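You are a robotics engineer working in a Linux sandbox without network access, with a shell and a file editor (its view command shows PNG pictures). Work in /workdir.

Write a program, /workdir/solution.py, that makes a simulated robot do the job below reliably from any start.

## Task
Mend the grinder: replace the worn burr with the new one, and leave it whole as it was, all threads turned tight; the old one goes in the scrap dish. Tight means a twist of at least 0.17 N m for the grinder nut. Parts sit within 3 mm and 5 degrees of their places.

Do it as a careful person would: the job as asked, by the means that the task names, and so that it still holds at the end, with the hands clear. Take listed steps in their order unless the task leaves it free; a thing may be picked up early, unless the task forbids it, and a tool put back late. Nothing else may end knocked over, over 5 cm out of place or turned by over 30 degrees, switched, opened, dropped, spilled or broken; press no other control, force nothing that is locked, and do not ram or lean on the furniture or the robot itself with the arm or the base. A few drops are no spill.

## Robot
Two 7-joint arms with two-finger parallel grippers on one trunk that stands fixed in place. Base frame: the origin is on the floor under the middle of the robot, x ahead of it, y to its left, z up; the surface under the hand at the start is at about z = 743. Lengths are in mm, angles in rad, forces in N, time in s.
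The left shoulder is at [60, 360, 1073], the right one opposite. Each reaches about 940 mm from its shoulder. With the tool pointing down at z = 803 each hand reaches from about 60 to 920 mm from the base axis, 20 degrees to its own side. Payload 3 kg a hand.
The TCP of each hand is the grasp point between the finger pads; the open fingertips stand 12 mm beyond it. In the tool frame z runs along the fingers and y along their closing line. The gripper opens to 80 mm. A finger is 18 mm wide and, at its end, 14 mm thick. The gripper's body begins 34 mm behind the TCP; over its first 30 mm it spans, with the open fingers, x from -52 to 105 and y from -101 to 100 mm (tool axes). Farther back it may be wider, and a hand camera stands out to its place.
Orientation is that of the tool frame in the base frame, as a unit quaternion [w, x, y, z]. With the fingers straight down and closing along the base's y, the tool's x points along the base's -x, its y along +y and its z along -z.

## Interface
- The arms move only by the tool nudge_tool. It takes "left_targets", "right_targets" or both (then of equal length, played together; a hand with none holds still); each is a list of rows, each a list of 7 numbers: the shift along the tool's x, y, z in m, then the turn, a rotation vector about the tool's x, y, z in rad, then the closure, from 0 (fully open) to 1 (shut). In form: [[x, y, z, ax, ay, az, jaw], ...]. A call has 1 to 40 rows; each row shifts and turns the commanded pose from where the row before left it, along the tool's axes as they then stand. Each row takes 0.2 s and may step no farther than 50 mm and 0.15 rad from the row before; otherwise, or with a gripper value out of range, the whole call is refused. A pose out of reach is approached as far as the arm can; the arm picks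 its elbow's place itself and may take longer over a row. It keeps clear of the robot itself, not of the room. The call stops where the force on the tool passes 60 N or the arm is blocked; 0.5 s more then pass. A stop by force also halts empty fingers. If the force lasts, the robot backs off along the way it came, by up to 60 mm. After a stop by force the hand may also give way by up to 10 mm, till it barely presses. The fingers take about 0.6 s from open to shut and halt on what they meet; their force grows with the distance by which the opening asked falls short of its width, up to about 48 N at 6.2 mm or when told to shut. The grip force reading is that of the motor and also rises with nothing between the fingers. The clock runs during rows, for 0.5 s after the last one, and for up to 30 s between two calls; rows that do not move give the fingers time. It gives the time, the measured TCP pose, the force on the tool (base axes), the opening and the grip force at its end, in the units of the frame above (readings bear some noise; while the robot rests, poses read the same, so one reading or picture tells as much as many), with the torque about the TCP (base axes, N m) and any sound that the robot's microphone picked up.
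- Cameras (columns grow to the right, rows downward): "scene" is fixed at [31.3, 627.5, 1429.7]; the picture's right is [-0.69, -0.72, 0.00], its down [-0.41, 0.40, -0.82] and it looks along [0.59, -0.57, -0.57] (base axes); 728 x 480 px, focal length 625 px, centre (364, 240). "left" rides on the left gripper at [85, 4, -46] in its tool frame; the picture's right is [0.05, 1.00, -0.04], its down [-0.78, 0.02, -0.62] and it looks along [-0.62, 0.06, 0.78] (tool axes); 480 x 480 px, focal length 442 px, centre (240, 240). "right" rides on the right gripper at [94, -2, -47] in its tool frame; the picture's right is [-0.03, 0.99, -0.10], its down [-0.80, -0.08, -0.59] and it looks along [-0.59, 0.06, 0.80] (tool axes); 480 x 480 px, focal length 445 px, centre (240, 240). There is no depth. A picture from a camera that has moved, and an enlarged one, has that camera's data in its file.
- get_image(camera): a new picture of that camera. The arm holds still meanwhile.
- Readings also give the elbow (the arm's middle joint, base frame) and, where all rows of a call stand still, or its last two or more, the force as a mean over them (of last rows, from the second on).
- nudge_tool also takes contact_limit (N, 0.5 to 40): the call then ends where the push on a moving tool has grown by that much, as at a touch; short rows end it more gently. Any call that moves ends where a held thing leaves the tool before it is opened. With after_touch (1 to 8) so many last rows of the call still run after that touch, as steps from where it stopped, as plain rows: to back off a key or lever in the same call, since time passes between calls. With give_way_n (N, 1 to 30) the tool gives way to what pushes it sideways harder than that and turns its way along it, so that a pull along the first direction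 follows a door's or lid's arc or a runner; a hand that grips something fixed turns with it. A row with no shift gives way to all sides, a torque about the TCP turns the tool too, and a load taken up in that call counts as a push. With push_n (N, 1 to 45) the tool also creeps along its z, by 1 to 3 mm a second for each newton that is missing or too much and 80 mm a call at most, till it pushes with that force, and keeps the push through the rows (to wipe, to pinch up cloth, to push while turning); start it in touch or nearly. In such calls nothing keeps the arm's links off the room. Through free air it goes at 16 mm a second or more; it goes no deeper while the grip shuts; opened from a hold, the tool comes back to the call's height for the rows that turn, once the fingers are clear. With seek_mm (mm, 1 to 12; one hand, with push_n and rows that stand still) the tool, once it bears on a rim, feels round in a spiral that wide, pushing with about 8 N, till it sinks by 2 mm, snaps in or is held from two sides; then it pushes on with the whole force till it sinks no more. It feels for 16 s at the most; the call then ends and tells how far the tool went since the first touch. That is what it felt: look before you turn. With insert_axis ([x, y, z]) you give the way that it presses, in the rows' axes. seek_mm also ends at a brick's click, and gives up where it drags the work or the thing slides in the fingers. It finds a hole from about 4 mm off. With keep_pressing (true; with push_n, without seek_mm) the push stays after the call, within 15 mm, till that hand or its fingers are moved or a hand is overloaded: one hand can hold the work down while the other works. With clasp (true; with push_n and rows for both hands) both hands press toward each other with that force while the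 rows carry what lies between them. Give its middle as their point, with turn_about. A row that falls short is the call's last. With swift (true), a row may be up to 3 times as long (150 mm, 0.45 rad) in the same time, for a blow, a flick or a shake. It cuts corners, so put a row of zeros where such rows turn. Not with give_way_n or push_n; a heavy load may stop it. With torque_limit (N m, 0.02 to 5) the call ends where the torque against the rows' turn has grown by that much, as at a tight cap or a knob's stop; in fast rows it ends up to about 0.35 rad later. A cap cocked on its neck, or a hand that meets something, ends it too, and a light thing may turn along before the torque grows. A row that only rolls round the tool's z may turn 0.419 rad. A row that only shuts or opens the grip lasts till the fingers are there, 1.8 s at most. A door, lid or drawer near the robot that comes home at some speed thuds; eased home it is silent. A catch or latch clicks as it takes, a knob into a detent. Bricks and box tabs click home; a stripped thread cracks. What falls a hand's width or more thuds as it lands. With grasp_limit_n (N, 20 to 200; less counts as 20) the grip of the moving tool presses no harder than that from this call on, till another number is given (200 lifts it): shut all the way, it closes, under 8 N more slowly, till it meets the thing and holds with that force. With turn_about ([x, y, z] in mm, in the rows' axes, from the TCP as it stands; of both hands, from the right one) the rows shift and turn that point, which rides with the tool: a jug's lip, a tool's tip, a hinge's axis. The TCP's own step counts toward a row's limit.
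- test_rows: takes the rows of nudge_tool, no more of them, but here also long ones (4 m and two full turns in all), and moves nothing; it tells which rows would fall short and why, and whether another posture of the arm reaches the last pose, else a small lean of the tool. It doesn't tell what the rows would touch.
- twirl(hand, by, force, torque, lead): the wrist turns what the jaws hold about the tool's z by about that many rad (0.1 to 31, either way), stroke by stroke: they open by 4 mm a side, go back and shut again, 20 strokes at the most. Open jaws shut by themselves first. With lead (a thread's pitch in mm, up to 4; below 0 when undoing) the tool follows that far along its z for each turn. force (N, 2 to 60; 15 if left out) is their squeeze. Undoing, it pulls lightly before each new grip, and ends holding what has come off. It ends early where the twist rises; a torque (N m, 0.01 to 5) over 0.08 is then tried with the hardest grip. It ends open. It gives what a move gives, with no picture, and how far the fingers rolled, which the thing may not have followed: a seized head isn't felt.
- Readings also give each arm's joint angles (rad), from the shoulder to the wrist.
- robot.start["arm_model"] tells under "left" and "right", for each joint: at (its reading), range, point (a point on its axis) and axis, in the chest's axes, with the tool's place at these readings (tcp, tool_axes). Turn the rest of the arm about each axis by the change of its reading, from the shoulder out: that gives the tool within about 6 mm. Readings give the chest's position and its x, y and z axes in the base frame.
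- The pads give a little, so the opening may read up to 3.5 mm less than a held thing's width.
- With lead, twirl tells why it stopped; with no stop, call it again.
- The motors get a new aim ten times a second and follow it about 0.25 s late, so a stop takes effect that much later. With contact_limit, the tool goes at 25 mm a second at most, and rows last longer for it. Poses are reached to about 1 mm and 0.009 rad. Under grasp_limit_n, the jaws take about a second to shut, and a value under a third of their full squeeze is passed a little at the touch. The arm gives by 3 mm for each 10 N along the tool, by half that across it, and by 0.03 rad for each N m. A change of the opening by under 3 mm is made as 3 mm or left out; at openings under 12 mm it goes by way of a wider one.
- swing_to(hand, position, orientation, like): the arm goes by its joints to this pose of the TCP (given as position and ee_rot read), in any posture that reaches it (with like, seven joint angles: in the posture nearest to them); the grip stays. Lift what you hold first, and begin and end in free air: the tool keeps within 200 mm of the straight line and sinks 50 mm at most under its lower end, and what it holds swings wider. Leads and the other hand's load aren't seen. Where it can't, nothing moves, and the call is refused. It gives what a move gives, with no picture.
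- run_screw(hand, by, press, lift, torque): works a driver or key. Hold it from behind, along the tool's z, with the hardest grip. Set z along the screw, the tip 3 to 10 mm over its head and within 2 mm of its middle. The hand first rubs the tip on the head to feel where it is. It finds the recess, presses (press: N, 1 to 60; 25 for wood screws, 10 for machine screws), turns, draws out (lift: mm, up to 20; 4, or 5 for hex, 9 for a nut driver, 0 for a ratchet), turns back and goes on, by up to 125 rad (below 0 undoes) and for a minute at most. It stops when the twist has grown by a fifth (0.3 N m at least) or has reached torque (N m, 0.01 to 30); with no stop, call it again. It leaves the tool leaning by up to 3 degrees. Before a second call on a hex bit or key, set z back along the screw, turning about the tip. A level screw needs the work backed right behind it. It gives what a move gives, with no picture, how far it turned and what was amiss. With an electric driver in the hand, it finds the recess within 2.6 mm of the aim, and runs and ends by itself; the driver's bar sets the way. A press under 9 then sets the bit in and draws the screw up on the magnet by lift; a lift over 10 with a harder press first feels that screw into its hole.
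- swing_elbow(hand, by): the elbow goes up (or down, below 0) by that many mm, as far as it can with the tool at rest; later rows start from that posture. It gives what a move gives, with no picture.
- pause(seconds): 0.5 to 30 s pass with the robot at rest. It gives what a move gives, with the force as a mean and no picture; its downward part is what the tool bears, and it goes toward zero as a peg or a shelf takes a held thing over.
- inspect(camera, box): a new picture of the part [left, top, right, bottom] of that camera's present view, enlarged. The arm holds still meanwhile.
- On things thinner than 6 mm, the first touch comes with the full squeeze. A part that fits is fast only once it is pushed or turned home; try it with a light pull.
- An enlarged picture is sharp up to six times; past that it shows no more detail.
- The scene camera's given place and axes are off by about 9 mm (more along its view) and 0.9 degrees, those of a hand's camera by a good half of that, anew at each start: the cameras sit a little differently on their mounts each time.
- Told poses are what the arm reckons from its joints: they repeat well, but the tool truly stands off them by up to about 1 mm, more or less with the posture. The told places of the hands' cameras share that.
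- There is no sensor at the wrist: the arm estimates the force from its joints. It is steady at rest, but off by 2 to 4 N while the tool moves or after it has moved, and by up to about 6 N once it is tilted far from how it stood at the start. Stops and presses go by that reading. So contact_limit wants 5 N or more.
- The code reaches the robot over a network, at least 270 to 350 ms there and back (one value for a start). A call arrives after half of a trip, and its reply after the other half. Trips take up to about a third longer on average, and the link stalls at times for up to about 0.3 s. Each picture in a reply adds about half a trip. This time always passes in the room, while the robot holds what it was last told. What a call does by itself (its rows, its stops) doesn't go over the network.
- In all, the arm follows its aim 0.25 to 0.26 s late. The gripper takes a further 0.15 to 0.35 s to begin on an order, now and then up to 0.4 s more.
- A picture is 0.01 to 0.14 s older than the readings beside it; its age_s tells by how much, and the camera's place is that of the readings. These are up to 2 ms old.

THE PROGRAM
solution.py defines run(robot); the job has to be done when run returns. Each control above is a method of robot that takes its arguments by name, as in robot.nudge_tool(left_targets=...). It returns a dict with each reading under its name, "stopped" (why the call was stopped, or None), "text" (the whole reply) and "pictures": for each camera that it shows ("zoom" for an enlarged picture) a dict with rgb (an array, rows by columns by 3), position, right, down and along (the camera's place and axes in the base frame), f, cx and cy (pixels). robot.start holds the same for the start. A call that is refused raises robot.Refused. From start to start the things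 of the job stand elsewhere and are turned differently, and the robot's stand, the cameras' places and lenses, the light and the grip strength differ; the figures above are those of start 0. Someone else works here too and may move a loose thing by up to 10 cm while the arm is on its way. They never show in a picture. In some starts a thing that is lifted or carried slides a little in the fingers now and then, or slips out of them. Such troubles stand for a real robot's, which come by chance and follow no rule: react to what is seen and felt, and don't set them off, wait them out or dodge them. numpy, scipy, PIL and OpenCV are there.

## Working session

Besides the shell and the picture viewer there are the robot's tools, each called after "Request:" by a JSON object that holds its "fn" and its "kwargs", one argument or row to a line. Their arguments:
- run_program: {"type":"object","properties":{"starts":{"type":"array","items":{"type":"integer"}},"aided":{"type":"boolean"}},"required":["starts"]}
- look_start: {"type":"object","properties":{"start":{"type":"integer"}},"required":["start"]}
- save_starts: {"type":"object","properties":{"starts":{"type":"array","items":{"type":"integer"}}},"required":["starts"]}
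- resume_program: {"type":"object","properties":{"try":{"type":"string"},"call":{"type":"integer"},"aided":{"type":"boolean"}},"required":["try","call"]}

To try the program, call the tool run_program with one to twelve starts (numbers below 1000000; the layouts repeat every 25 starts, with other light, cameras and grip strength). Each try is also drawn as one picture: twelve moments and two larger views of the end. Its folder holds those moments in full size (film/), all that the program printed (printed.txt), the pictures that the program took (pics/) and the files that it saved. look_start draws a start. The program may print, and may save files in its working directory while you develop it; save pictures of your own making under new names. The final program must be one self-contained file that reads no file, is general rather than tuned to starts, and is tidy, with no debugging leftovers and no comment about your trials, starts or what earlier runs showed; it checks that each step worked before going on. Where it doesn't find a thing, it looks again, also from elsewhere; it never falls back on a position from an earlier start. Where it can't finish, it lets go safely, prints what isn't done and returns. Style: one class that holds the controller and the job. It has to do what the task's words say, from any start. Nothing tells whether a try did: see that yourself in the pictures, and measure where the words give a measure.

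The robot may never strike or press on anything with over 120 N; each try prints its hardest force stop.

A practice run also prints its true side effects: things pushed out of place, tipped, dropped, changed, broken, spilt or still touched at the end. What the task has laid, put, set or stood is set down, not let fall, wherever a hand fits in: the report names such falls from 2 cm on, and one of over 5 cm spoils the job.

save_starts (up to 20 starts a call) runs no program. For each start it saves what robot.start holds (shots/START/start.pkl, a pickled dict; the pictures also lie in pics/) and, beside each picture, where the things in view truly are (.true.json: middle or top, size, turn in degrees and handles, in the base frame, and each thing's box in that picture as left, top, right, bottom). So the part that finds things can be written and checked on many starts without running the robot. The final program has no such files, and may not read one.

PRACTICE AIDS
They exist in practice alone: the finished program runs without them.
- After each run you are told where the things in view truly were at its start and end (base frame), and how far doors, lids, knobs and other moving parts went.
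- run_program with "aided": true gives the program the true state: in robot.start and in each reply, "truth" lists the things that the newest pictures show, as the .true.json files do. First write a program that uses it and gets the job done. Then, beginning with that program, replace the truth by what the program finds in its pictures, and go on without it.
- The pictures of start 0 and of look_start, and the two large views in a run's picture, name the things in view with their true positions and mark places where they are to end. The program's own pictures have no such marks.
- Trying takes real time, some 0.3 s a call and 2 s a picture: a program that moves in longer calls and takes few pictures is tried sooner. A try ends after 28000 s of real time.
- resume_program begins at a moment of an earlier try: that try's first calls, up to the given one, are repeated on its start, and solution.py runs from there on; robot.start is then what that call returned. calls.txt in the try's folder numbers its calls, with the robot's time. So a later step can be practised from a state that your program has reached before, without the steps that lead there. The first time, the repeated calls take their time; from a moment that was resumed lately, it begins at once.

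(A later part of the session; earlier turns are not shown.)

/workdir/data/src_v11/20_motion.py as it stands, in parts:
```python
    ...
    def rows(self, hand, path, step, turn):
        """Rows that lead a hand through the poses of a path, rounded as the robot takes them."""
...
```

```bash
cd /workdir && grep -h "RES" runs/027_start{12,16,3}/log.txt | cut -c1-170 | grep -v twirl; cat > dev/tight.py <<'EOF'
import sys,re,glob
for f in sorted(sum((glob.glob(f'/workdir/runs/{r}_*/log.txt') for r in sys.argv[1:]),[])):
    L=open(f).read().split('\n'); rows=[]; last=None
    for i,l in enumerate(L):
        if ' twist ' in l and ' . ' not in l:
            w=l.split()
            if len(w)<7: continue
            rel=float(w[5])-float(w[6]); d=0 if last is None else (last-rel+90)%360-90; last=rel
            tz=float(re.search(r'Tz (\S+)',L[i-1])[1]); hd=[int(re.findall(r'\[(.*?)\]',L[i-k])[1].split()[0]) for k in (2,1)]
            rows.append((w[3][0],d,hd[0]-hd[1],tz,(rel+180)%360-180))
    if rows: print(f.split('/')[-2],len(rows),f'end {rows[-1][4]:+.0f} |',' '.join(f'{r[0]}{r[1]:.0f}/{r[2]}:{100*r[3]:.0f}' for r in rows[-9:]))
EOF
python dev/tight.py 058 036 035
```

```text
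#1 2s       . RESUME>go l 4 [420.2 419.8 391.7] [-180   90] e [ 0.2 -0.2 -0.8] F [ 1.6 -0.2 -0.9] Tz -0.16 op 79.9 J [-0.1 -0.6 -0.1  2.5 -0.1  1.3 -0.1] 
#9 19s       . RESUME>steady l 10 [513.3  28.0  75.7] [-98   3] e [ 0.3  0.0 -0.3] F [-4.6  2.5 24.6] Tz 0.2 op 52.4 J [-0.0  0.8  0.3  2.1  1.5  1.3  0.3] 
#14 29s RES start 0
#16 38s RES undone 161
#17 42s       . RESUME>work_nut r 10 [515.0  26.6 169.5] [302  90] e [ 2.0 -1.4  1.0] F [ 0.8 -0.7  1.1] Tz -0.09 op 22.1 J [ 0.2  0.4  0.5  2.0 -0.3  0.8 -1.2] 
#18 44s       . RESUME>work_nut r 4 [514.6  26.5 169.5] [294  90] e [ 1.6 -1.5  1.0] F [ 5.0 -2.1  1.9] Tz -0.13 op 22.1 J [ 0.3  0.4  0.5  2.0 -0.3  0.8 -1.1] 
#19 45s       . RESUME>work_nut r 4 [514.5  26.6 169.5] [286  90] e [ 1.5 -1.4  1.0] F [ 2.8 -4.0  1.0] Tz -0.04 op 22.1 J [ 0.3  0.4  0.4  2.0 -0.2  0.8 -1.0] 
#20 47s       . RESUME>work_nut r 4 [514.3  26.5 169.3] [278  90] e [ 1.3 -1.5  0.8] F [ 2.3 -4.9  2.2] Tz -0.12 op 22.1 J [ 0.3  0.4  0.4  2.0 -0.2  0.8 -0.8] 
#21 48s       . RESUME>work_nut r 4 [514.2  26.4 169.3] [270  90] e [ 1.2 -1.6  0.8] F [ 0.7 -5.3  3.0] Tz -0.2 op 22.1 J [ 0.3  0.4  0.4  2.0 -0.2  0.8 -0.7] 
#22 50s       . RESUME>work_nut r 4 [514.0  26.5 169.2] [262  90] e [ 1.0 -1.5  0.7] F [ 0.1 -5.2  2.4] Tz -0.12 op 22.1 J [ 0.3  0.4  0.4  2.0 -0.2  0.7 -0.6] 
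#23 52s       . RESUME>work_nut r 4 [513.8  26.6 169.2] [254  90] e [ 0.8 -1.4  0.7] F [-0.5 -4.3  1.4] Tz -0.18 op 22.1 J [ 0.4  0.4  0.3  2.0 -0.2  0.7 -0.4] 
#24 53s       . RESUME>work_nut r 4 [513.6  26.8 169.1] [246  90] e [ 0.6 -1.2  0.6] F [-0.7 -3.9  2.4] Tz -0.1 op 22.1 J [ 0.4  0.4  0.3  2.0 -0.2  0.7 -0.3] 
#25 55s       . RESUME>work_nut r 4 [513.3  26.9 169.0] [238  90] e [ 0.3 -1.1  0.5] F [-0.9 -5.2  3.0] Tz -0.07 op 22.1 J [ 0.4  0.4  0.3  2.0 -0.2  0.7 -0.2] 
#26 56s       . RESUME>work_nut r 4 [513.2  27.1 169.0] [230  90] e [ 0.2 -0.9  0.5] F [-1.8 -4.0  4.4] Tz -0.14 op 22.1 J [ 0.4  0.4  0.3  2.0 -0.2  0.7 -0.1] 
#27 58s       . RESUME>work_nut r 4 [513.1  27.2 169.0] [222  90] e [ 0.1 -0.8  0.5] F [-3.7 -3.4  3.1] Tz -0.01 op 22.1 J [ 0.5  0.4  0.3  2.0 -0.1  0.7  0.1] 
#27 58s RES steps 161:-9 152:-13 144:-4 137:-12 128:-20 121:-12 112:-18 105:-10 96:-7 88:-14 81:-1
#28 62s       . RESUME>work_nut r 10 [513.6  28.2 168.9] [302  90] e [0.6 0.2 0.4] F [2.2 2.9 0.9] Tz -0.07 op 22.4 J [ 0.2  0.4  0.5  2.0 -0.3  0.8 -1.2] 
#29 64s       . RESUME>work_nut r 4 [513.7  28.3 168.8] [294  90] e [0.7 0.3 0.3] F [2.3 2.5 1.9] Tz -0.1 op 22.4 J [ 0.3  0.4  0.5  2.0 -0.3  0.8 -1.1] 
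#30 65s       . RESUME>work_nut r 4 [513.8  28.3 168.8] [286  90] e [0.8 0.3 0.3] F [1.2 2.1 0.3] Tz -0.14 op 22.4 J [ 0.3  0.4  0.4  2.0 -0.2  0.8 -1.0] 
#31 67s       . RESUME>work_nut r 4 [513.8  28.2 168.8] [278  90] e [0.8 0.2 0.3] F [1.5 3.3 1.0] Tz -0.09 op 22.4 J [ 0.3  0.4  0.4  2.0 -0.2  0.8 -0.8] 
#32 68s       . RESUME>work_nut r 4 [513.9  28.2 168.8] [270  90] e [0.9 0.2 0.3] F [2.3 3.7 0.5] Tz -0.13 op 22.4 J [ 0.3  0.4  0.4  2.0 -0.2  0.8 -0.7] 
#33 70s       . RESUME>work_nut r 4 [513.9  28.1 168.8] [262  90] e [0.9 0.1 0.3] F [ 3.7  2.8 -0.3] Tz -0.16 op 22.4 J [ 0.3  0.4  0.4  2.0 -0.2  0.8 -0.6] 
#34 72s       . RESUME>work_nut r 4 [513.8  28.0 168.7] [254  90] e [0.8 0.0 0.2] F [3.1 2.6 0.1] Tz -0.06 op 22.4 J [ 0.4  0.4  0.4  2.0 -0.2  0.8 -0.5] 
#35 73s       . RESUME>work_nut r 4 [513.9  28.1 168.7] [246  90] e [0.9 0.1 0.2] F [4.2 1.5 0.0] Tz -0.11 op 22.4 J [ 0.4  0.4  0.3  2.0 -0.2  0.8 -0.3] 
#36 75s       . RESUME>work_nut r 4 [513.8  27.9 168.7] [238  90] e [ 0.8 -0.1  0.2] F [4.4 1.9 0.7] Tz -0.17 op 22.4 J [ 0.4  0.4  0.3  2.0 -0.2  0.8 -0.2] 
#37 76s       . RESUME>work_nut r 4 [514.2  28.0 168.6] [230  90] e [1.2 0.0 0.1] F [4.0 1.3 0.5] Tz -0.15 op 22.4 J [ 0.4  0.4  0.3  2.0 -0.1  0.8 -0.1] 
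#38 78s       . RESUME>work_nut r 4 [514.0  28.0 168.7] [222  90] e [1.0 0.0 0.2] F [3.1 1.9 1.7] Tz -0.02 op 22.4 J [ 0.4  0.4  0.3  2.0 -0.1  0.7  0.1] 
#38 78s RES steps 81:-7 74:-10 66:-14 58:-9 51:-13 43:-16 35:-6 27:-11 19:-17 11:-15 3:-2
#39 83s       . RESUME>work_nut r 10 [513.3  28.5 168.2] [302  90] e [ 0.3  0.5 -0.3] F [0.6 2.0 2.3] Tz -0.04 op 22.8 J [ 0.2  0.4  0.5  2.0 -0.3  0.8 -1.2] 
#40 85s       . RESUME>work_nut r 4 [513.2  28.6 168.2] [294  90] e [ 0.2  0.6 -0.3] F [1.1 2.1 1.3] Tz -0.07 op 22.8 J [ 0.3  0.4  0.5  2.0 -0.3  0.8 -1.1] 
#41 86s       . RESUME>work_nut r 4 [513.4  28.4 168.2] [286  90] e [ 0.4  0.4 -0.3] F [1.6 2.8 0.7] Tz -0.11 op 22.8 J [ 0.3  0.4  0.4  2.0 -0.2  0.8 -1.0] 
#42 88s       . RESUME>work_nut r 4 [513.4  28.4 168.2] [278  90] e [ 0.4  0.4 -0.3] F [2.0 2.8 0.3] Tz 0.03 op 22.8 J [ 0.3  0.4  0.4  2.0 -0.2  0.8 -0.9] 
#43 90s       . RESUME>work_nut r 4 [513.5  28.3 168.2] [270  90] e [ 0.5  0.3 -0.3] F [2.0 2.7 2.0] Tz 0.23 op 22.8 J [ 0.3  0.4  0.4  2.0 -0.2  0.7 -0.7] 
#44 91s       . RESUME>work_nut r 4 [513.7  28.2 168.2] [262  90] e [ 0.7  0.2 -0.3] F [3.8 3.9 2.2] Tz 0.04 op 22.8 J [ 0.3  0.4  0.4  2.0 -0.2  0.7 -0.6] 
#45 93s       . RESUME>work_nut r 4 [513.9  27.5 168.2] [254  90] e [ 0.9 -0.5 -0.3] F [ 0.7 -0.2  0.4] Tz 0.05 op 22.4 J [ 0.4  0.4  0.4  2.0 -0.2  0.7 -0.5] 
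#46 94s       . RESUME>work_nut r 4 [514.0  28.0 168.2] [246  90] e [ 1.0  0.0 -0.3] F [ 1.0 -0.3  1.1] Tz 0.11 op 22.1 J [ 0.4  0.4  0.3  2.0 -0.2  0.7 -0.3] 
#47 96s       . RESUME>work_nut r 4 [513.7  27.6 168.2] [238  90] e [ 0.7 -0.4 -0.3] F [ 3.0 -1.1  0.6] Tz 0.3 op 22.1 J [ 0.4  0.4  0.3  2.0 -0.2  0.7 -0.2] 
#48 98s       . RESUME>work_nut r 4 [513.7  27.4 168.2] [230  90] e [ 0.7 -0.6 -0.3] F [ 2.8 -1.0  1.2] Tz 0.15 op 22.1 J [ 0.4  0.4  0.3  2.0 -0.2  0.7 -0.1] 
#49 99s       . RESUME>work_nut r 4 [513.5  27.2 168.2] [222  90] e [ 0.5 -0.8 -0.3] F [ 3.3 -2.0  2.9] Tz 0.39 op 22.1 J [ 0.4  0.4  0.3  2.0 -0.1  0.7  0.1] 
#49 99s RES steps 2:-4 -5:-7 -13:-11 -20:3 -28:23 -35:4 -40:5 -40:11 -44:30 -50:15 -57:39
#50 104s       . RESUME>work_nut r 10 [513.1  27.9 168.4] [302  90] e [ 0.1 -0.1 -0.1] F [0.8 1.4 1.1] Tz -0.22 op 22.1 J [ 0.2  0.4  0.5  2.0 -0.3  0.8 -1.2] 
#51 106s       . RESUME>work_nut r 4 [512.7  28.6 168.4] [294  90] e [-0.3  0.6 -0.1] F [1.5 1.7 1.4] Tz 0.33 op 22.1 J [ 0.3  0.4  0.5  2.0 -0.3  0.8 -1.1] 
#52 107s       . RESUME>work_nut r 4 [513.0  28.6 168.4] [286  90] e [ 0.0  0.6 -0.1] F [0.2 0.1 0.9] Tz 0.61 op 22.1 J [ 0.3  0.4  0.4  2.0 -0.2  0.8 -1.0] 
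#53 109s       . RESUME>work_nut r 4 [513.1  28.9 168.4] [278  90] e [ 0.1  0.9 -0.1] F [0.9 1.1 0.5] Tz 0.47 op 22.1 J [ 0.3  0.4  0.4  2.0 -0.2  0.8 -0.9] 
#54 111s       . RESUME>work_nut r 4 [513.4  28.5 168.4] [270  90] e [ 0.4  0.5 -0.1] F [ 4.3  1.0 -0.9] Tz 0.31 op 22.4 J [ 0.3  0.4  0.4  2.0 -0.2  0.8 -0.7] 
#55 112s       . RESUME>work_nut r 4 [513.5  28.0 168.4] [262  90] e [ 0.5  0.0 -0.1] F [2.0 0.3 1.0] Tz 0.25 op 22.4 J [ 0.3  0.4  0.4  2.0 -0.2  0.8 -0.6] 
#56 114s       . RESUME>work_nut r 4 [513.6  27.8 168.4] [254  90] e [ 0.6 -0.2 -0.1] F [0.9 0.0 1.5] Tz 0.19 op 22.1 J [ 0.4  0.4  0.4  2.0 -0.2  0.8 -0.5] 
#57 115s       . RESUME>work_nut r 4 [513.8  28.1 168.4] [246  90] e [ 0.8  0.1 -0.1] F [3.9 0.2 2.8] Tz 0.31 op 22.1 J [ 0.4  0.4  0.3  2.0 -0.2  0.7 -0.3] 
#58 117s       . RESUME>work_nut r 4 [513.7  27.6 168.4] [238  90] e [ 0.7 -0.4 -0.1] F [ 3.4 -2.0  1.4] Tz 0.46 op 22.4 J [ 0.4  0.4  0.3  2.0 -0.2  0.7 -0.2] 
#59 119s       . RESUME>work_nut r 4 [513.7  27.6 168.4] [230  90] e [ 0.7 -0.4 -0.1] F [ 3.2 -2.1  1.6] Tz 0.47 op 22.8 J [ 0.4  0.4  0.3  2.0 -0.2  0.7 -0.1] 
#60 120s       . RESUME>work_nut r 4 [513.5  27.4 168.4] [222  90] e [ 0.5 -0.6 -0.1] F [ 3.9 -1.3  0.9] Tz 0.19 op 22.4 J [ 0.4  0.4  0.3  2.0 -0.1  0.7  0.1] 
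#60 120s RES steps -57:-22 -57:33 -63:61 -69:47 -69:31 -69:25 -70:19 -70:31 -70:46 -70:47 -71:19
#62 129s RES undone 61
#63 132s       . RESUME>work_nut r 6 [513.2  28.6 168.9] [302  90] e [0.2 0.6 0.4] F [-1.2  0.0  1.1] Tz -0.08 op 22.1 J [ 0.2  0.4  0.5  2.0 -0.3  0.8 -1.2] 
#64 134s       . run>RESUME r 6 [515.0  28.3 168.8] [222  90] e [2.0 0.3 0.3] F [2.2 1.2 0.9] Tz -0.08 op 22.4 J [ 0.4  0.4  0.3  2.0 -0.1  0.7  0.1] 
#67 140s RES limit False 1.4 -15 -8 4 -14
#68 142s       . RESUME>work_nut r 5 [513.1  28.5 168.0] [302  90] e [ 0.1  0.5 -0.5] F [-0.3  0.8  0.8] Tz -0.18 op 22.1 J [ 0.2  0.4  0.5  2.0 -0.3  0.8 -1.2] 
#69 144s       . run>RESUME r 6 [513.7  28.2 168.1] [272  90] e [0.0 0.0 0.0] F [0.7 0.1 1.9] Tz -0.48 op 22.1 J [ 0.3  0.4  0.4  2.0 -0.2  0.8 -0.7] STOP stopped in row 
#72 149s RES limit True 0.53 -46 -48 -23 -10
#73 151s       . RESUME>work_nut r 5 [513.5  27.9 168.8] [302  90] e [-0.2 -0.3  0.3] F [-0.3 -0.9  2.1] Tz -0.02 op 22.1 J [ 0.2  0.4  0.5  2.0 -0.3  0.8 -1.2] 
#74 153s       . run>RESUME r 6 [513.7  27.5 168.8] [299  90] e [0.0 0.0 0.0] F [0.1 1.9 0.2] Tz -0.37 op 22.1 J [ 0.2  0.4  0.5  2.0 -0.3  0.8 -1.2] STOP stopped in row 
#77 158s RES limit True 0.05 -54 -37 -36 -13
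#78 160s       . RESUME>work_nut r 5 [513.7  27.8 168.8] [302  90] e [-0.0  0.3  0.4] F [-1.8 -0.7  0.5] Tz -0.39 op 22.1 J [ 0.2  0.4  0.5  2.0 -0.3  0.8 -1.2] 
#79 161s       . run>RESUME r 6 [513.7  27.7 168.8] [300  90] e [0.0 0.0 0.0] F [-0.5  0.8  0.7] Tz -0.32 op 22.1 J [ 0.2  0.4  0.5  2.0 -0.3  0.8 -1.2] STOP stopped in r
#82 166s RES limit True 0.03 -55 -32 -33 -9
#83 168s       . RESUME>work_nut r 5 [513.8  27.7 168.7] [302  90] e [ 0.1 -0.0  0.3] F [-1.8 -1.4  0.9] Tz -0.17 op 22.1 J [ 0.2  0.4  0.5  2.0 -0.3  0.8 -1.2] 
#84 169s       . run>RESUME r 6 [513.7  27.6 168.7] [301  90] e [0.0 0.0 0.0] F [ 0.6 -0.6  2.1] Tz -0.47 op 22.1 J [ 0.2  0.4  0.5  2.0 -0.3  0.8 -1.2] STOP stopped in r
#87 174s RES limit True 0.02 -54 -47 -15 -1
#88 176s       . RESUME>work_nut r 5 [513.6  27.7 168.1] [302  90] e [-0.1  0.1 -0.2] F [-1.3 -1.9  1.4] Tz -0.18 op 22.1 J [ 0.2  0.4  0.5  2.0 -0.3  0.8 -1.2] 
#89 177s       . run>RESUME r 6 [513.5  27.6 168.1] [300  90] e [0.0 0.0 0.0] F [1.0 1.9 1.1] Tz -0.46 op 22.1 J [ 0.2  0.4  0.5  2.0 -0.3  0.8 -1.2] STOP stopped in row 
#92 182s RES limit True 0.03 -55 -46 -28 -11
#93 185s       . RESUME>work_nut r 5 [513.1  28.2 168.8] [302  90] e [-0.4  0.6  0.3] F [-0.9 -0.7  0.7] Tz -0.2 op 22.1 J [ 0.2  0.4  0.5  2.0 -0.3  0.8 -1.2] 
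#94 186s       . run>RESUME r 6 [513.5  27.5 168.9] [299  90] e [0.0 0.0 0.0] F [-0.4  1.6  1.0] Tz -0.42 op 22.1 J [ 0.2  0.4  0.5  2.0 -0.3  0.8 -1.2] STOP stopped in r
#97 191s RES limit True 0.04 -55 -42 -24 -11
#99 199s RES undone 102
#100 201s       . RESUME>work_nut r 6 [513.4  28.0 169.0] [302  90] e [-0.1  0.5  0.5] F [-1.7  0.2  1.9] Tz -0.1 op 22.4 J [ 0.2  0.4  0.5  2.0 -0.3  0.8 -1.2] 
#103 212s       . RESUME>work_nut r 5 [513.7  28.2 168.0] [302  89] e [-0.3  0.2 -0.6] F [-5.1 -1.5  1.5] Tz -0.12 op 22.1 J [ 0.2  0.4  0.5  2.0 -0.3  0.8 -1.2] 
#106 231s       . RESUME>work_nut r 5 [513.9  27.9 168.2] [302  90] e [-0.3  0.1 -0.1] F [-2.7 -0.5  1.5] Tz 0.04 op 22.4 J [ 0.2  0.4  0.5  2.0 -0.3  0.8 -1.2] 
#109 247s       . RESUME>work_nut r 5 [514.2  27.3 168.6] [302  89] e [ 0.5 -0.2  0.0] F [-0.7 -0.6  1.8] Tz -0.07 op 22.4 J [ 0.2  0.4  0.5  2.0 -0.3  0.8 -1.2] 
#1 2s       . RESUME>go l 4 [419.7 420.5 392.1] [-180   90] e [-0.3  0.5  0.1] F [-0.1 -0.6 -0.4] Tz -0.03 op 79.9 J [-0.0 -0.6 -0.1  2.5 -0.1  1.3 -0.1] 
#9 21s       . RESUME>steady l 10 [714.2  -7.3  71.1] [-83   3] e [ 0.2  0.7 -0.7] F [-9.8  5.2 25.0] Tz 0.24 op 49.0 J [0.0 1.1 0.4 1.4 1.6 1.1 0.6] 
#15 35s RES start -48
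#17 43s RES undone 111
#18 46s       . RESUME>work_nut r 10 [714.3  -8.3 159.2] [317  90] e [ 0.3 -0.3 -0.8] F [-1.7  0.6  2.2] Tz -0.03 op 21.4 J [ 0.2  0.9  0.4  1.3 -0.4  1.1 -1.7] 
#19 48s       . RESUME>work_nut r 4 [714.4  -8.2 159.2] [309  90] e [ 0.4 -0.2 -0.8] F [1.8 0.3 1.2] Tz -0.12 op 21.4 J [ 0.2  0.9  0.4  1.3 -0.4  1.1 -1.6] 
#20 50s       . RESUME>work_nut r 4 [714.5  -8.2 159.1] [301  90] e [ 0.5 -0.2 -0.9] F [ 3.2 -0.3  1.3] Tz -0.09 op 21.4 J [ 0.2  0.8  0.4  1.3 -0.3  1.1 -1.5] 
#21 51s       . RESUME>work_nut r 4 [714.7  -8.2 159.1] [293  90] e [ 0.7 -0.2 -0.9] F [ 2.8  2.3 -0.3] Tz -0.04 op 21.4 J [ 0.2  0.8  0.4  1.3 -0.3  1.1 -1.3] 
#22 53s       . RESUME>work_nut r 4 [714.9  -8.1 159.3] [285  90] e [ 0.9 -0.1 -0.7] F [2.7 0.7 1.0] Tz -0.1 op 21.4 J [ 0.2  0.8  0.3  1.3 -0.3  1.0 -1.2] 
#23 55s       . RESUME>work_nut r 4 [715.1  -8.1 159.3] [277  90] e [ 1.1 -0.1 -0.7] F [3.2 0.1 0.4] Tz -0.02 op 21.4 J [ 0.3  0.8  0.3  1.3 -0.3  1.0 -1.1] 
#24 57s       . RESUME>work_nut r 4 [715.3  -8.1 159.3] [269  90] e [ 1.3 -0.1 -0.7] F [1.9 0.9 2.0] Tz -0.16 op 21.4 J [ 0.3  0.8  0.3  1.3 -0.3  1.0 -0.9] 
#25 58s       . RESUME>work_nut r 4 [715.6  -8.1 158.9] [261  90] e [ 1.6 -0.1 -1.1] F [ 2.7 -0.5  0.9] Tz -0.05 op 21.4 J [ 0.3  0.8  0.3  1.3 -0.2  1.0 -0.8] 
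#26 60s       . RESUME>work_nut r 4 [715.6  -8.2 159.0] [253  90] e [ 1.6 -0.2 -1.0] F [ 4.4 -0.5  2.4] Tz -0.12 op 21.4 J [ 0.3  0.8  0.3  1.3 -0.2  1.0 -0.7] 
#27 62s       . RESUME>work_nut r 4 [715.9  -8.4 158.9] [245  90] e [ 1.9 -0.4 -1.1] F [5.0 1.0 1.8] Tz -0.11 op 21.4 J [ 0.3  0.8  0.2  1.3 -0.2  1.0 -0.5] 
#28 63s       . RESUME>work_nut r 4 [715.8  -8.7 159.1] [237  90] e [ 1.8 -0.7 -0.9] F [4.1 1.2 2.1] Tz -0.06 op 21.4 J [ 0.3  0.8  0.2  1.3 -0.2  1.0 -0.4] 
#28 63s RES steps 112:-3 104:-12 95:-9 88:-4 79:-10 72:-2 63:-16 55:-5 48:-12 39:-11 32:-6
#29 68s       . RESUME>work_nut r 10 [714.3  -8.7 159.5] [317  90] e [ 0.3 -0.7 -0.5] F [-2.1 -1.7  1.0] Tz -0.19 op 21.4 J [ 0.2  0.9  0.4  1.3 -0.4  1.1 -1.7] 
#30 69s       . RESUME>work_nut r 4 [714.3  -8.6 159.5] [309  90] e [ 0.3 -0.6 -0.5] F [ 2.4 -0.2  1.4] Tz -0.14 op 21.4 J [ 0.2  0.8  0.4  1.3 -0.4  1.1 -1.6] 
#31 71s       . RESUME>work_nut r 4 [714.4  -8.5 159.5] [301  90] e [ 0.4 -0.5 -0.5] F [2.3 0.4 1.0] Tz 0.0 op 21.4 J [ 0.2  0.8  0.4  1.3 -0.3  1.1 -1.5] 
#32 73s       . RESUME>work_nut r 4 [714.6  -8.5 159.5] [293  90] e [ 0.6 -0.5 -0.5] F [3.3 0.4 0.8] Tz -0.12 op 21.4 J [ 0.2  0.8  0.4  1.3 -0.3  1.0 -1.3] 
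#33 74s       . RESUME>work_nut r 4 [714.8  -8.4 159.5] [285  90] e [ 0.8 -0.4 -0.5] F [ 3.6 -0.8  0.4] Tz 0.03 op 21.4 J [ 0.2  0.8  0.3  1.3 -0.3  1.0 -1.2] 
#34 76s       . RESUME>work_nut r 4 [715.2  -8.4 159.4] [277  90] e [ 1.2 -0.4 -0.6] F [ 1.7 -0.3  0.9] Tz -0.02 op 21.4 J [ 0.3  0.8  0.3  1.3 -0.3  1.0 -1.1] 
#35 78s       . RESUME>work_nut r 4 [715.2  -8.5 159.5] [269  90] e [ 1.2 -0.5 -0.5] F [ 4.2 -0.3  0.8] Tz -0.07 op 21.4 J [ 0.3  0.8  0.3  1.3 -0.2  1.0 -0.9] 
#36 80s       . RESUME>work_nut r 4 [715.4  -8.4 159.4] [261  90] e [ 1.4 -0.4 -0.6] F [3.8 0.4 0.4] Tz -0.07 op 21.4 J [ 0.3  0.8  0.3  1.3 -0.2  1.0 -0.8] 
#37 81s       . RESUME>work_nut r 4 [715.6  -8.5 159.4] [253  90] e [ 1.6 -0.5 -0.6] F [ 5.2 -1.5  0.0] Tz -0.07 op 21.4 J [ 0.3  0.8  0.2  1.3 -0.2  1.0 -0.7] 
#38 83s       . RESUME>work_nut r 4 [715.6  -8.4 159.5] [245  90] e [ 1.6 -0.4 -0.5] F [5.4 0.3 0.7] Tz -0.12 op 21.4 J [ 0.3  0.8  0.2  1.3 -0.2  1.0 -0.5] 
#39 85s       . RESUME>work_nut r 4 [715.5  -8.5 159.5] [237  90] e [ 1.5 -0.5 -0.5] F [4.5 0.6 0.7] Tz -0.13 op 21.4 J [ 0.3  0.8  0.2  1.3 -0.2  1.0 -0.4] 
#39 85s RES steps 31:-19 23:-14 16:0 8:-12 -1:3 -9:-2 -17:-7 -25:-7 -33:-7 -41:-12 -49:-13
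< truncated lines 108-159 >
...0 J [ 0.0 -0.6 -0.1  2.5 -0.1  1.3 -0.1] 
#9 20s       . RESUME>steady l 10 [ 531.5 -129.0   75.8] [-108    3] e [ 0.5  0.0 -1.2] F [-5.5  7.2 23.8] Tz 0.04 op 52.2 J [0.2 1.0 0.4 1.7 1.5 1.2 0.5] 
#14 31s RES start 0
#16 40s RES undone 160
#17 44s       . RESUME>work_nut r 10 [ 532.8 -131.5  170.0] [292  90] e [ 1.8 -2.5 -0.3] F [ 2.2 -2.1 -0.7] Tz -0.04 op 22.6 J [ 0.0  0.2  0.4  2.3 -0.1  0.7 -1.4] 
#18 45s       . RESUME>work_nut r 4 [ 532.5 -131.2  170.0] [284  90] e [ 1.5 -2.2 -0.3] F [ 4.7 -6.1  0.5] Tz 0.09 op 22.6 J [ 0.0  0.2  0.4  2.3 -0.1  0.7 -1.3] 
#19 47s       . RESUME>work_nut r 4 [ 532.3 -131.2  170.0] [276  90] e [ 1.3 -2.2 -0.3] F [ 3.6 -5.6  1.3] Tz 0.02 op 22.6 J [ 0.1  0.2  0.4  2.3 -0.1  0.7 -1.1] 
#20 48s       . RESUME>work_nut r 4 [ 532.0 -131.0  170.0] [268  90] e [ 1.0 -2.0 -0.3] F [ 4.2 -5.5 -0.7] Tz 0.16 op 22.6 J [ 0.1  0.2  0.4  2.3 -0.1  0.7 -1.0] 
#21 50s       . RESUME>work_nut r 4 [ 531.8 -131.0  170.0] [260  90] e [ 0.8 -2.0 -0.3] F [ 2.8 -5.0 -1.5] Tz 0.1 op 22.6 J [ 0.1  0.2  0.4  2.3 -0.1  0.7 -0.9] 
#22 52s       . RESUME>work_nut r 4 [ 531.7 -131.0  169.9] [252  90] e [ 0.7 -2.0 -0.4] F [ 1.8 -4.7 -0.5] Tz 0.03 op 22.6 J [ 0.1  0.2  0.3  2.3 -0.1  0.7 -0.7] 
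#23 53s       . RESUME>work_nut r 4 [ 531.6 -130.9  169.9] [244  90] e [ 0.6 -1.9 -0.4] F [ 2.9 -4.7 -0.3] Tz 0.07 op 22.6 J [ 0.1  0.2  0.3  2.3 -0.1  0.7 -0.6] 
#24 55s       . RESUME>work_nut r 4 [ 531.6 -130.8  169.8] [236  90] e [ 0.6 -1.8 -0.5] F [ 2.2 -5.0 -0.5] Tz 0.0 op 22.6 J [ 0.1  0.2  0.3  2.3 -0.1  0.7 -0.5] 
#25 56s       . RESUME>work_nut r 4 [ 531.5 -130.7  169.8] [228  90] e [ 0.5 -1.7 -0.5] F [ 2.0 -5.3  0.9] Tz 0.12 op 22.6 J [ 0.1  0.2  0.3  2.3 -0.1  0.7 -0.3] 
#26 58s       . RESUME>work_nut r 4 [ 531.3 -130.5  169.8] [220  90] e [ 0.3 -1.5 -0.5] F [ 1.2 -4.8 -0.7] Tz 0.02 op 22.6 J [ 0.2  0.2  0.3  2.3 -0.1  0.7 -0.2] 
#27 60s       . RESUME>work_nut r 4 [ 531.2 -130.3  169.8] [212  90] e [ 0.2 -1.3 -0.5] F [ 2.0 -5.0  0.6] Tz 0.11 op 22.6 J [ 0.2  0.2  0.3  2.3 -0.1  0.7 -0.0] 
#27 60s RES steps 162:-4 153:9 145:2 136:16 128:10 120:3 113:7 104:0 97:12 89:2 81:11
#28 64s       . RESUME>work_nut r 10 [ 531.8 -129.0  171.0] [292  90] e [ 0.8 -0.0  0.7] F [ 5.2 -1.7 -0.3] Tz 0.15 op 22.6 J [ 0.0  0.2  0.4  2.3 -0.1  0.7 -1.4] 
#29 66s       . RESUME>work_nut r 4 [ 531.8 -129.2  171.0] [284  90] e [ 0.8 -0.2  0.7] F [ 3.6 -0.1  0.5] Tz 0.08 op 22.6 J [ 0.1  0.2  0.4  2.3 -0.1  0.7 -1.3] 
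#30 68s       . RESUME>work_nut r 4 [ 532.0 -129.1  171.0] [276  90] e [ 1.0 -0.1  0.7] F [ 3.8  1.1 -0.1] Tz 0.08 op 22.6 J [ 0.1  0.2  0.4  2.3 -0.1  0.7 -1.1] 
#31 69s       . RESUME>work_nut r 4 [ 532.0 -129.3  171.0] [268  90] e [ 1.0 -0.3  0.7] F [3.4 2.5 1.0] Tz 0.05 op 22.6 J [ 0.1  0.2  0.4  2.3 -0.1  0.7 -1.0] 
#32 71s       . RESUME>work_nut r 4 [ 532.1 -129.2  171.0] [260  90] e [ 1.1 -0.2  0.7] F [ 4.6 -0.1  0.8] Tz 0.02 op 22.6 J [ 0.1  0.2  0.4  2.3 -0.1  0.7 -0.9] 
#33 72s       . RESUME>work_nut r 4 [ 531.9 -129.3  171.0] [252  90] e [ 0.9 -0.3  0.7] F [4.4 0.5 0.5] Tz 0.1 op 22.6 J [ 0.1  0.2  0.3  2.3 -0.1  0.7 -0.7] 
#34 74s       . RESUME>work_nut r 4 [ 532.2 -129.4  171.0] [244  90] e [ 1.2 -0.4  0.7] F [ 6.4 -0.3  1.1] Tz 0.03 op 22.6 J [ 0.1  0.2  0.3  2.3 -0.1  0.7 -0.6] 
#35 76s       . RESUME>work_nut r 4 [ 532.2 -129.2  170.9] [236  90] e [ 1.2 -0.2  0.6] F [ 5.2 -2.7  0.4] Tz 0.14 op 22.6 J [ 0.1  0.2  0.3  2.3 -0.1  0.7 -0.5] 
#36 77s       . RESUME>work_nut r 4 [ 532.4 -129.3  170.8] [228  90] e [ 1.4 -0.3  0.5] F [ 4.8 -1.1  1.7] Tz 0.08 op 22.6 J [ 0.1  0.2  0.3  2.3 -0.1  0.7 -0.3] 
#37 79s       . RESUME>work_nut r 4 [ 532.2 -129.7  170.9] [220  90] e [ 1.2 -0.7  0.6] F [ 5.3 -1.3  1.1] Tz 0.07 op 22.6 J [ 0.2  0.2  0.3  2.3 -0.1  0.7 -0.2] 
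#38 80s       . RESUME>work_nut r 4 [ 532.3 -129.7  170.8] [212  90] e [ 1.3 -0.7  0.5] F [ 6.3 -1.8  2.0] Tz 0.02 op 22.6 J [ 0.2  0.2  0.3  2.3 -0.1  0.7 -0.1] 
#38 80s RES steps 82:15 75:8 67:8 59:5 51:2 43:10 35:3 27:14 19:8 11:7 5:2
#39 85s       . RESUME>work_nut r 10 [ 531.2 -129.5  170.4] [292  90] e [ 0.2 -0.5  0.1] F [2.0 1.4 0.5] Tz 0.07 op 23.2 J [ 0.0  0.2  0.4  2.3 -0.1  0.7 -1.4] 
#40 87s       . RESUME>work_nut r 4 [ 531.4 -129.4  170.4] [284  90] e [ 0.4 -0.4  0.1] F [ 1.7 -0.2 -0.9] Tz 0.11 op 23.2 J [ 0.1  0.2  0.4  2.3 -0.1  0.7 -1.3] 
#41 88s       . RESUME>work_nut r 4 [ 531.6 -129.3  170.3] [276  90] e [ 0.6 -0.3 -0.0] F [3.2 0.3 0.3] Tz 0.03 op 23.2 J [ 0.1  0.2  0.4  2.3 -0.1  0.7 -1.2] 
#42 90s       . RESUME>work_nut r 4 [ 531.6 -129.0  170.4] [268  90] e [ 0.6 -0.0  0.1] F [ 4.8  0.8 -0.2] Tz 0.1 op 22.8 J [ 0.1  0.2  0.4  2.3 -0.1  0.7 -1.0] 
#43 91s       . RESUME>work_nut r 4 [ 531.7 -129.2  170.1] [260  90] e [ 0.7 -0.2 -0.2] F [ 3.9 -1.4  1.0] Tz 0.26 op 22.6 J [ 0.1  0.2  0.3  2.3 -0.1  0.7 -0.9] 
#44 93s       . RESUME>work_nut r 4 [ 531.8 -129.2  170.1] [252  90] e [ 0.8 -0.2 -0.2] F [ 5.9 -1.5 -1.0] Tz 0.17 op 22.6 J [ 0.1  0.2  0.3  2.3 -0.1  0.7 -0.7] 
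#45 94s       . RESUME>work_nut r 4 [ 531.7 -129.5  170.2] [244  90] e [ 0.7 -0.5 -0.1] F [ 6.2 -0.2 -0.2] Tz 0.34 op 22.6 J [ 0.1  0.2  0.3  2.3 -0.1  0.7 -0.6] 
#46 96s       . RESUME>work_nut r 4 [ 531.7 -129.7  170.3] [236  90] e [ 0.7 -0.7 -0.0] F [ 7.1 -0.8  0.8] Tz 0.27 op 22.6 J [ 0.1  0.2  0.3  2.3 -0.1  0.7 -0.5] 
#47 98s       . RESUME>work_nut r 4 [ 532.3 -129.8  170.7] [228  90] e [ 1.3 -0.8  0.4] F [ 5.2 -1.2  0.2] Tz 0.21 op 22.8 J [ 0.2  0.2  0.3  2.3 -0.1  0.7 -0.3] 
#48 99s       . RESUME>work_nut r 4 [ 532.1 -130.1  170.9] [220  90] e [ 1.1 -1.1  0.6] F [ 5.3 -0.2  2.1] Tz 0.13 op 23.2 J [ 0.2  0.2  0.3  2.3 -0.1  0.7 -0.2] 
#49 101s       . RESUME>work_nut r 4 [ 532.2 -130.1  170.8] [212  90] e [ 1.2 -1.1  0.5] F [ 3.6 -1.4 -0.1] Tz 0.16 op 22.8 J [ 0.2  0.2  0.3  2.3 -0.1  0.7 -0.1] 
#49 101s RES steps 5:7 -3:11 -11:3 -12:10 -13:26 -20:17 -27:34 -33:27 -37:21 -37:13 -37:16
#50 106s       . RESUME>work_nut r 10 [ 530.7 -128.8  170.2] [292  90] e [-0.3  0.2 -0.1] F [ 2.3 -1.4  0.0] Tz 0.16 op 23.2 J [ 0.1  0.2  0.4  2.3 -0.1  0.7 -1.4] 
#51 107s       . RESUME>work_nut r 4 [ 531.0 -129.0  170.3] [284  90] e [ 0.0 -0.0 -0.0] F [ 1.6 -1.0  0.1] Tz 0.08 op 23.2 J [ 0.1  0.2  0.4  2.3 -0.1  0.7 -1.3] 
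#52 109s       . RESUME>work_nut r 4 [ 531.1 -128.3  170.3] [276  90] e [ 0.1  0.7 -0.0] F [5.4 0.9 0.2] Tz 0.1 op 22.6 J [ 0.1  0.2  0.4  2.3 -0.1  0.7 -1.1] 
#53 110s       . RESUME>work_nut r 4 [ 531.5 -129.0  170.3] [268  90] e [ 0.5 -0.0 -0.0] F [ 3.4 -0.8 -0.3] Tz 0.26 op 22.6 J [ 0.1  0.2  0.4  2.3 -0.1  0.7 -1.0] 
#54 112s       . RESUME>work_nut r 4 [ 531.7 -128.8  170.6] [260  90] e [0.7 0.2 0.3] F [ 4.9 -0.6 -0.7] Tz 0.28 op 23.0 J [ 0.1  0.2  0.3  2.3 -0.1  0.7 -0.9] 
#55 114s       . RESUME>work_nut r 4 [ 531.9 -129.4  170.8] [252  90] e [ 0.9 -0.4  0.5] F [ 4.3 -0.1 -0.2] Tz 0.28 op 23.0 J [ 0.1  0.2  0.3  2.3 -0.1  0.7 -0.7] 
#56 115s       . RESUME>work_nut r 4 [ 531.9 -129.8  170.9] [244  90] e [ 0.9 -0.8  0.6] F [ 3.9 -1.0 -0.3] Tz 0.09 op 22.8 J [ 0.1  0.2  0.3  2.3 -0.1  0.7 -0.6] 
#57 117s       . RESUME>work_nut r 4 [ 532.0 -129.7  170.9] [236  90] e [ 1.0 -0.7  0.6] F [ 2.9 -2.3  1.4] Tz 0.21 op 22.4 J [ 0.1  0.2  0.3  2.3 -0.1  0.7 -0.5] 
#58 118s       . RESUME>work_nut r 4 [ 532.4 -129.7  170.9] [228  90] e [ 1.4 -0.7  0.6] F [ 5.7 -1.7  0.6] Tz 0.25 op 22.6 J [ 0.2  0.2  0.3  2.3 -0.1  0.7 -0.3] 
#59 120s       . RESUME>work_nut r 4 [ 532.3 -130.0  170.9] [220  90] e [ 1.3 -1.0  0.6] F [ 5.1 -1.9  0.6] Tz 0.29 op 23.0 J [ 0.2  0.2  0.3  2.3 -0.1  0.7 -0.2] 
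#60 122s       . RESUME>work_nut r 4 [ 532.4 -130.1  170.9] [212  90] e [ 1.4 -1.1  0.6] F [ 5.2 -2.2  0.9] Tz 0.16 op 22.8 J [ 0.2  0.2  0.3  2.3 -0.1  0.7 -0.1] 
#60 122s RES steps -36:16 -36:8 -36:10 -37:26 -37:28 -37:28 -37:9 -37:21 -37:25 -37:28 -37:16
#62 130s RES undone 97
#63 134s       . RESUME>work_nut r 6 [ 531.3 -130.4  170.7] [292  90] e [ 0.3 -1.4  0.4] F [ 1.2 -1.4 -0.5] Tz 0.07 op 22.8 J [ 0.1  0.2  0.4  2.3 -0.1  0.7 -1.4] 
#64 136s       . run>RESUME r 6 [ 531.9 -130.2  170.3] [212  90] e [ 0.9 -1.2 -0.0] F [ 3.8 -3.8  0.1] Tz 0.13 op 22.8 J [ 0.2  0.2  0.3  2.3 -0.1  0.7 -0.1] 
#67 140s RES limit False 1.4 17 13 11 9
#68 143s       . RESUME>work_nut r 5 [ 530.6 -128.9  170.0] [292  90] e [-0.4  0.1 -0.3] F [ 0.7  2.4 -1.2] Tz 0.13 op 22.6 J [ 0.1  0.2  0.4  2.3 -0.1  0.7 -1.4] 
#69 145s       . run>RESUME r 6 [ 532.2 -130.0  170.1] [239  90] e [0.0 0.0 0.0] F [ 0.5 -1.5  1.3] Tz -0.06 op 22.6 J [ 0.2  0.2  0.3  2.3 -0.1  0.7 -0.5] STOP stopped i
#72 150s RES limit True 0.92 -34 -6 10 14
#73 152s       . RESUME>work_nut r 5 [ 531.4 -130.4  170.0] [292  90] e [-0.8 -0.4 -0.5] F [-0.8 -1.9 -0.8] Tz 0.19 op 23.2 J [ 0.1  0.2  0.4  2.3 -0.1  0.7 -1.4] 
#74 154s       . run>RESUME r 6 [ 531.8 -129.6  170.5] [269  90] e [0.0 0.0 0.0] F [ 1.7 -1.5 -2.5] Tz 0.34 op 22.8 J [ 0.1  0.2  0.3  2.3 -0.1  0.7 -1.0] STOP stopped in
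#77 159s RES limit True 0.4 -35 34 23 10
#78 161s       . RESUME>work_nut r 5 [ 531.2 -130.3  170.2] [292  90] e [-0.6 -0.7 -0.3] F [ 0.7 -0.2 -2.5] Tz 0.12 op 23.2 J [ 0.1  0.2  0.4  2.3 -0.1  0.7 -1.4] 
#79 164s       . run>RESUME r 6 [ 532.2 -130.2  170.6] [231  90] e [0.0 0.0 0.0] F [ 1.4 -1.1  0.3] Tz 0.09 op 22.4 J [ 0.2  0.2  0.3  2.3 -0.1  0.7 -0.4] STOP stopped in
#82 169s RES limit True 1.06 -40 9 6 4
#83 171s       . RESUME>work_nut r 5 [ 531.6 -129.9  169.7] [292  90] e [-0.6  0.3 -0.5] F [-3.1 -1.0  0.0] Tz 0.05 op 23.2 J [ 0.1  0.2  0.4  2.3 -0.1  0.7 -1.4] 
#84 173s       . run>RESUME r 6 [ 531.9 -130.1  169.8] [266  90] e [0.0 0.0 0.0] F [ 0.0 -2.2 -1.2] Tz 0.16 op 22.6 J [ 0.1  0.2  0.3  2.3 -0.1  0.7 -1.0] STOP stopped in
#87 178s RES limit True 0.45 -40 16 16 10
#88 180s       . RESUME>work_nut r 5 [ 531.5 -130.1  170.6] [292  90] e [-0.4 -0.0  0.4] F [-2.4 -1.3 -0.5] Tz 0.1 op 23.0 J [ 0.1  0.2  0.4  2.3 -0.1  0.7 -1.4] 
#89 182s       . run>RESUME r 6 [ 531.9 -129.6  170.8] [264  90] e [0.0 0.0 0.0] F [ 2.7 -0.7 -1.7] Tz -0.01 op 22.6 J [ 0.1  0.2  0.3  2.3 -0.1  0.7 -0.9] STOP stopped i
#92 186s RES limit True 0.49 -40 -1 22 20
#93 189s       . RESUME>work_nut r 5 [ 531.7 -129.7  170.8] [292  90] e [-0.2 -0.1  0.4] F [-1.6 -1.5 -2.1] Tz 0.2 op 22.8 J [ 0.1  0.2  0.4  2.3 -0.1  0.7 -1.4] 
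#94 191s       . run>RESUME r 6 [ 532.3 -129.1  170.8] [264  90] e [0.0 0.0 0.0] F [ 3.0  1.1 -1.8] Tz 0.03 op 22.6 J [ 0.1  0.2  0.3  2.3 -0.1  0.7 -0.9] STOP stopped in
#97 196s RES limit True 0.49 -41 3 2 10
#99 203s RES undone 98
#100 206s       . RESUME>work_nut r 6 [ 531.6 -129.1  169.7] [292  90] e [-0.7  0.0 -0.7] F [-1.6 -1.7  0.4] Tz 0.08 op 22.8 J [ 0.1  0.2  0.4  2.3 -0.1  0.7 -1.4] 
#103 217s       . RESUME>work_nut r 5 [ 532.5 -130.9  170.2] [292  90] e [-0.6 -0.9  0.0] F [-2.5 -3.5 -0.7] Tz 0.07 op 22.6 J [ 0.1  0.2  0.4  2.3 -0.1  0.7 -1.4] 
#106 234s       . RESUME>work_nut r 5 [ 532.1 -131.1  170.3] [292  89] e [0.3 0.1 0.1] F [2.2 0.1 0.8] Tz 0.01 op 23.0 J [ 0.1  0.2  0.4  2.3 -0.1  0.7 -1.4] 
#109 250s       . RESUME>work_nut r 5 [ 532.1 -131.1  169.9] [292  89] e [ 0.4  0.2 -0.5] F [ 2.6 -1.5  2.2] Tz 0.12 op 23.2 J [ 0.1  0.2  0.4  2.3 -0.1  0.7 -1.4] 
035_start59 27 end +38 | F-80/80:-18 F-80/80:-2 F-81/80:-2 F-80/80:-1 T-32/32:3 T-27/22:-50 T-1/1:-80 T-2/0:-65 T-11/11:-46
035_start68 34 end +164 | F-79/80:6 F-81/80:-7 F-82/80:21 F-82/80:22 T-76/79:9 T-22/16:9 T16/0:-15 T-1/5:-25 T-17/19:-27
035_start69 35 end +104 | F-81/80:-20 F-80/80:-9 F-79/80:-8 F-81/80:-1 T-55/48:0 T-7/19:4 T-1/23:-22 T4/13:-30 F-6/80:0
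035_start70 34 end +58 | F-81/80:2 F-80/80:-1 F-80/80:2 F-81/80:-10 T-58/63:-23 T-12/1:-20 T0/2:-19 T2/2:-32 T-16/14:-38
035_start71 26 end +103 | F-80/80:-7 F-80/80:-16 F-82/80:-15 F-81/80:-5 T-72/73:-18 T-5/2:-32 T-3/5:-6 T-2/1:-32 T-2/3:-24
035_start72 33 end +112 | F-77/80:5 F-82/80:-21 F-80/80:-18 T-54/52:-42 F-19/80:7 T0/1:-10 T-1/2:0 T-1/2:-11 F1/80:8
035_start73 31 end -127 | F-80/81:8 F-80/81:27 F-80/81:7 F-80/81:1 T-32/34:-14 T-9/8:-8 T-2/8:3 T-6/15:-17 T-21/38:-3
035_start74 35 end -173 | F-80/80:17 F-80/80:6 F-80/80:16 T-38/37:17 F-80/80:0 T-32/38:27 T-22/30:-16 T-15/5:-4 T-16/21:-29
035_start75 37 end +163 | F-80/80:0 F-80/80:-9 F-81/80:-5 F-80/80:-5 T-24/20:8 T3/21:-29 T-22/53:-28 T-0/6:-5 T0/43:-19
035_start76 30 end +38 | F-80/81:-12 F-82/81:-6 F-79/81:-18 F-81/81:5 T-48/66:16 T-14/16:-24 T-1/22:-18 T-1/20:18 F-3/81:-3
035_start77 30 end +138 | F-80/80:-12 F-81/80:-11 F-80/80:-31 F-80/80:-9 T-79/80:-43 T-1/1:-21 T3/1:-34 T-8/9:-23 T-29/47:-66
035_start78 33 end +142 | F-82/80:4 F-79/80:-4 F-81/80:4 F-81/80:4 T-76/71:-26 T-3/2:-2 T-2/5:-10 T-5/7:-43 T-5/12:-31
036_start100 36 end +174 | F-81/80:-12 F-82/80:-6 F-79/80:2 F-81/80:-2 T-40/37:-23 T-8/1:-10 T-8/2:-38 T6/3:-45 T-14/10:-38
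036_start101 30 end +72 | F-81/80:-5 F-80/80:-6 F-82/80:12 F-80/80:1 T-29/35:-21 T-6/5:-3 T1/4:-21 T2/4:-16 T-11/17:-12
036_start74 36 end +124 | F-80/80:15 F-80/80:0 F-81/80:16 F-80/80:25 T-17/15:13 T-5/16:-13 T11/2:-11 T-11/15:-1 T1/22:19
036_start79 33 end +16 | F-79/80:3 T-34/33:-2 F-78/80:21 F-62/80:-9 T-8/17:-6 T-0/23:9 T-0/22:12 T-0/23:-17 F-0/80:9
036_start81 32 end +157 | F-81/80:-9 F-82/80:9 F-80/80:4 F-80/80:6 T-51/50:-4 T-5/7:0 T-21/30:2 T0/1:-2 T-0/32:1
036_start85 35 end +64 | F-79/81:9 F-80/81:1 F-81/81:-4 F-84/81:3 T-30/33:-2 T-5/5:6 T-14/20:-21 T-21/11:-23 T1/7:-40
036_start86 32 end +168 | F-80/81:-7 F-81/81:-1 F-79/81:-2 F-80/81:10 T-32/53:-41 T13/4:-9 T0/4:24 T-3/7:-12 T-16/25:-29
036_start87 34 end +46 | F-78/80:-10 F-84/80:-1 F-79/80:-4 F-79/80:5 T-69/71:5 T-50/55:-43 T-10/29:-26 T1/1:6 T-9/78:6
036_start91 35 end +149 | F-82/81:-4 F-81/81:0 F-79/81:0 F-81/81:19 T-43/61:-17 T2/2:2 T-4/31:-11 T0/3:7 T-4/2:-5
036_start95 33 end +120 | F-81/81:-1 F-82/81:3 F-80/81:-15 F-81/81:-3 T-47/45:-13 T-1/3:-23 T-2/6:-31 T-3/10:-21 T-6/13:1
036_start96 26 end +127 | F-80/80:0 F-79/80:-25 F-81/80:-6 F-81/80:1 T-78/79:-36 T-6/2:-16 T-6/1:-12 T-2/2:-53 T-6/9:-10
036_start97 32 end +143 | F-81/80:3 F-78/80:-2 F-83/80:-10 F-79/80:-1 T-24/37:5 T-15/27:-1 T0/5:-5 T-2/2:3 F1/80:21
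058_start107 32 end -146 | F-80/80:-5 F-81/80:10 F-82/80:5 F-80/80:14 T-49/54:-21 T11/8:-4 T-2/12:-11 T-4/16:-12 T-9/25:-14
058_start132 32 end -157 | F-80/80:-24 F-81/80:1 F-80/80:-12 F-80/80:-11 T-28/27:-2 T-5/3:-24 T-23/24:-33 T6/3:-24 T-7/11:-30
058_start136 32 end +126 | F-80/80:2 F-80/80:3 F-81/80:-2 F-81/80:1 T-15/13:-14 T-2/2:-20 T-0/1:-20 T-3/2:-2 T-12/15:-21
058_start139 32 end -0 | F-81/80:-43 F-80/80:-24 F-81/80:-11 F-80/80:-13 T-75/76:-32 T-25/34:-42 T-2/2:-45 T-2/3:-26 T-20/22:-31
058_start157 33 end +175 | F-78/80:-4 F-82/80:-6 F-78/80:-20 F-82/80:-1 T-36/33:-28 T-5/3:-34 T-3/5:-22 T-8/9:-42 T-6/14:-17
058_start161 32 end +90 | F-81/80:-7 F-80/80:-10 F-81/80:-10 F-80/80:20 T-13/33:-19 T-6/2:-20 T-2/3:-31 T-2/7:0 T-9/14:-1
058_start164 32 end -2 | F-80/80:-3 F-81/80:-2 F-81/80:-7 F-81/80:-9 T-48/39:-16 T-2/2:-15 T4/3:-8 T0/1:-31 T-4/3:-11
058_start182 32 end -159 | F-79/80:-1 F-82/80:1 F-77/80:-5 F-83/80:11 T-35/35:-22 T-14/14:5 T8/3:-5 T-1/6:6 T-36/46:-8
```

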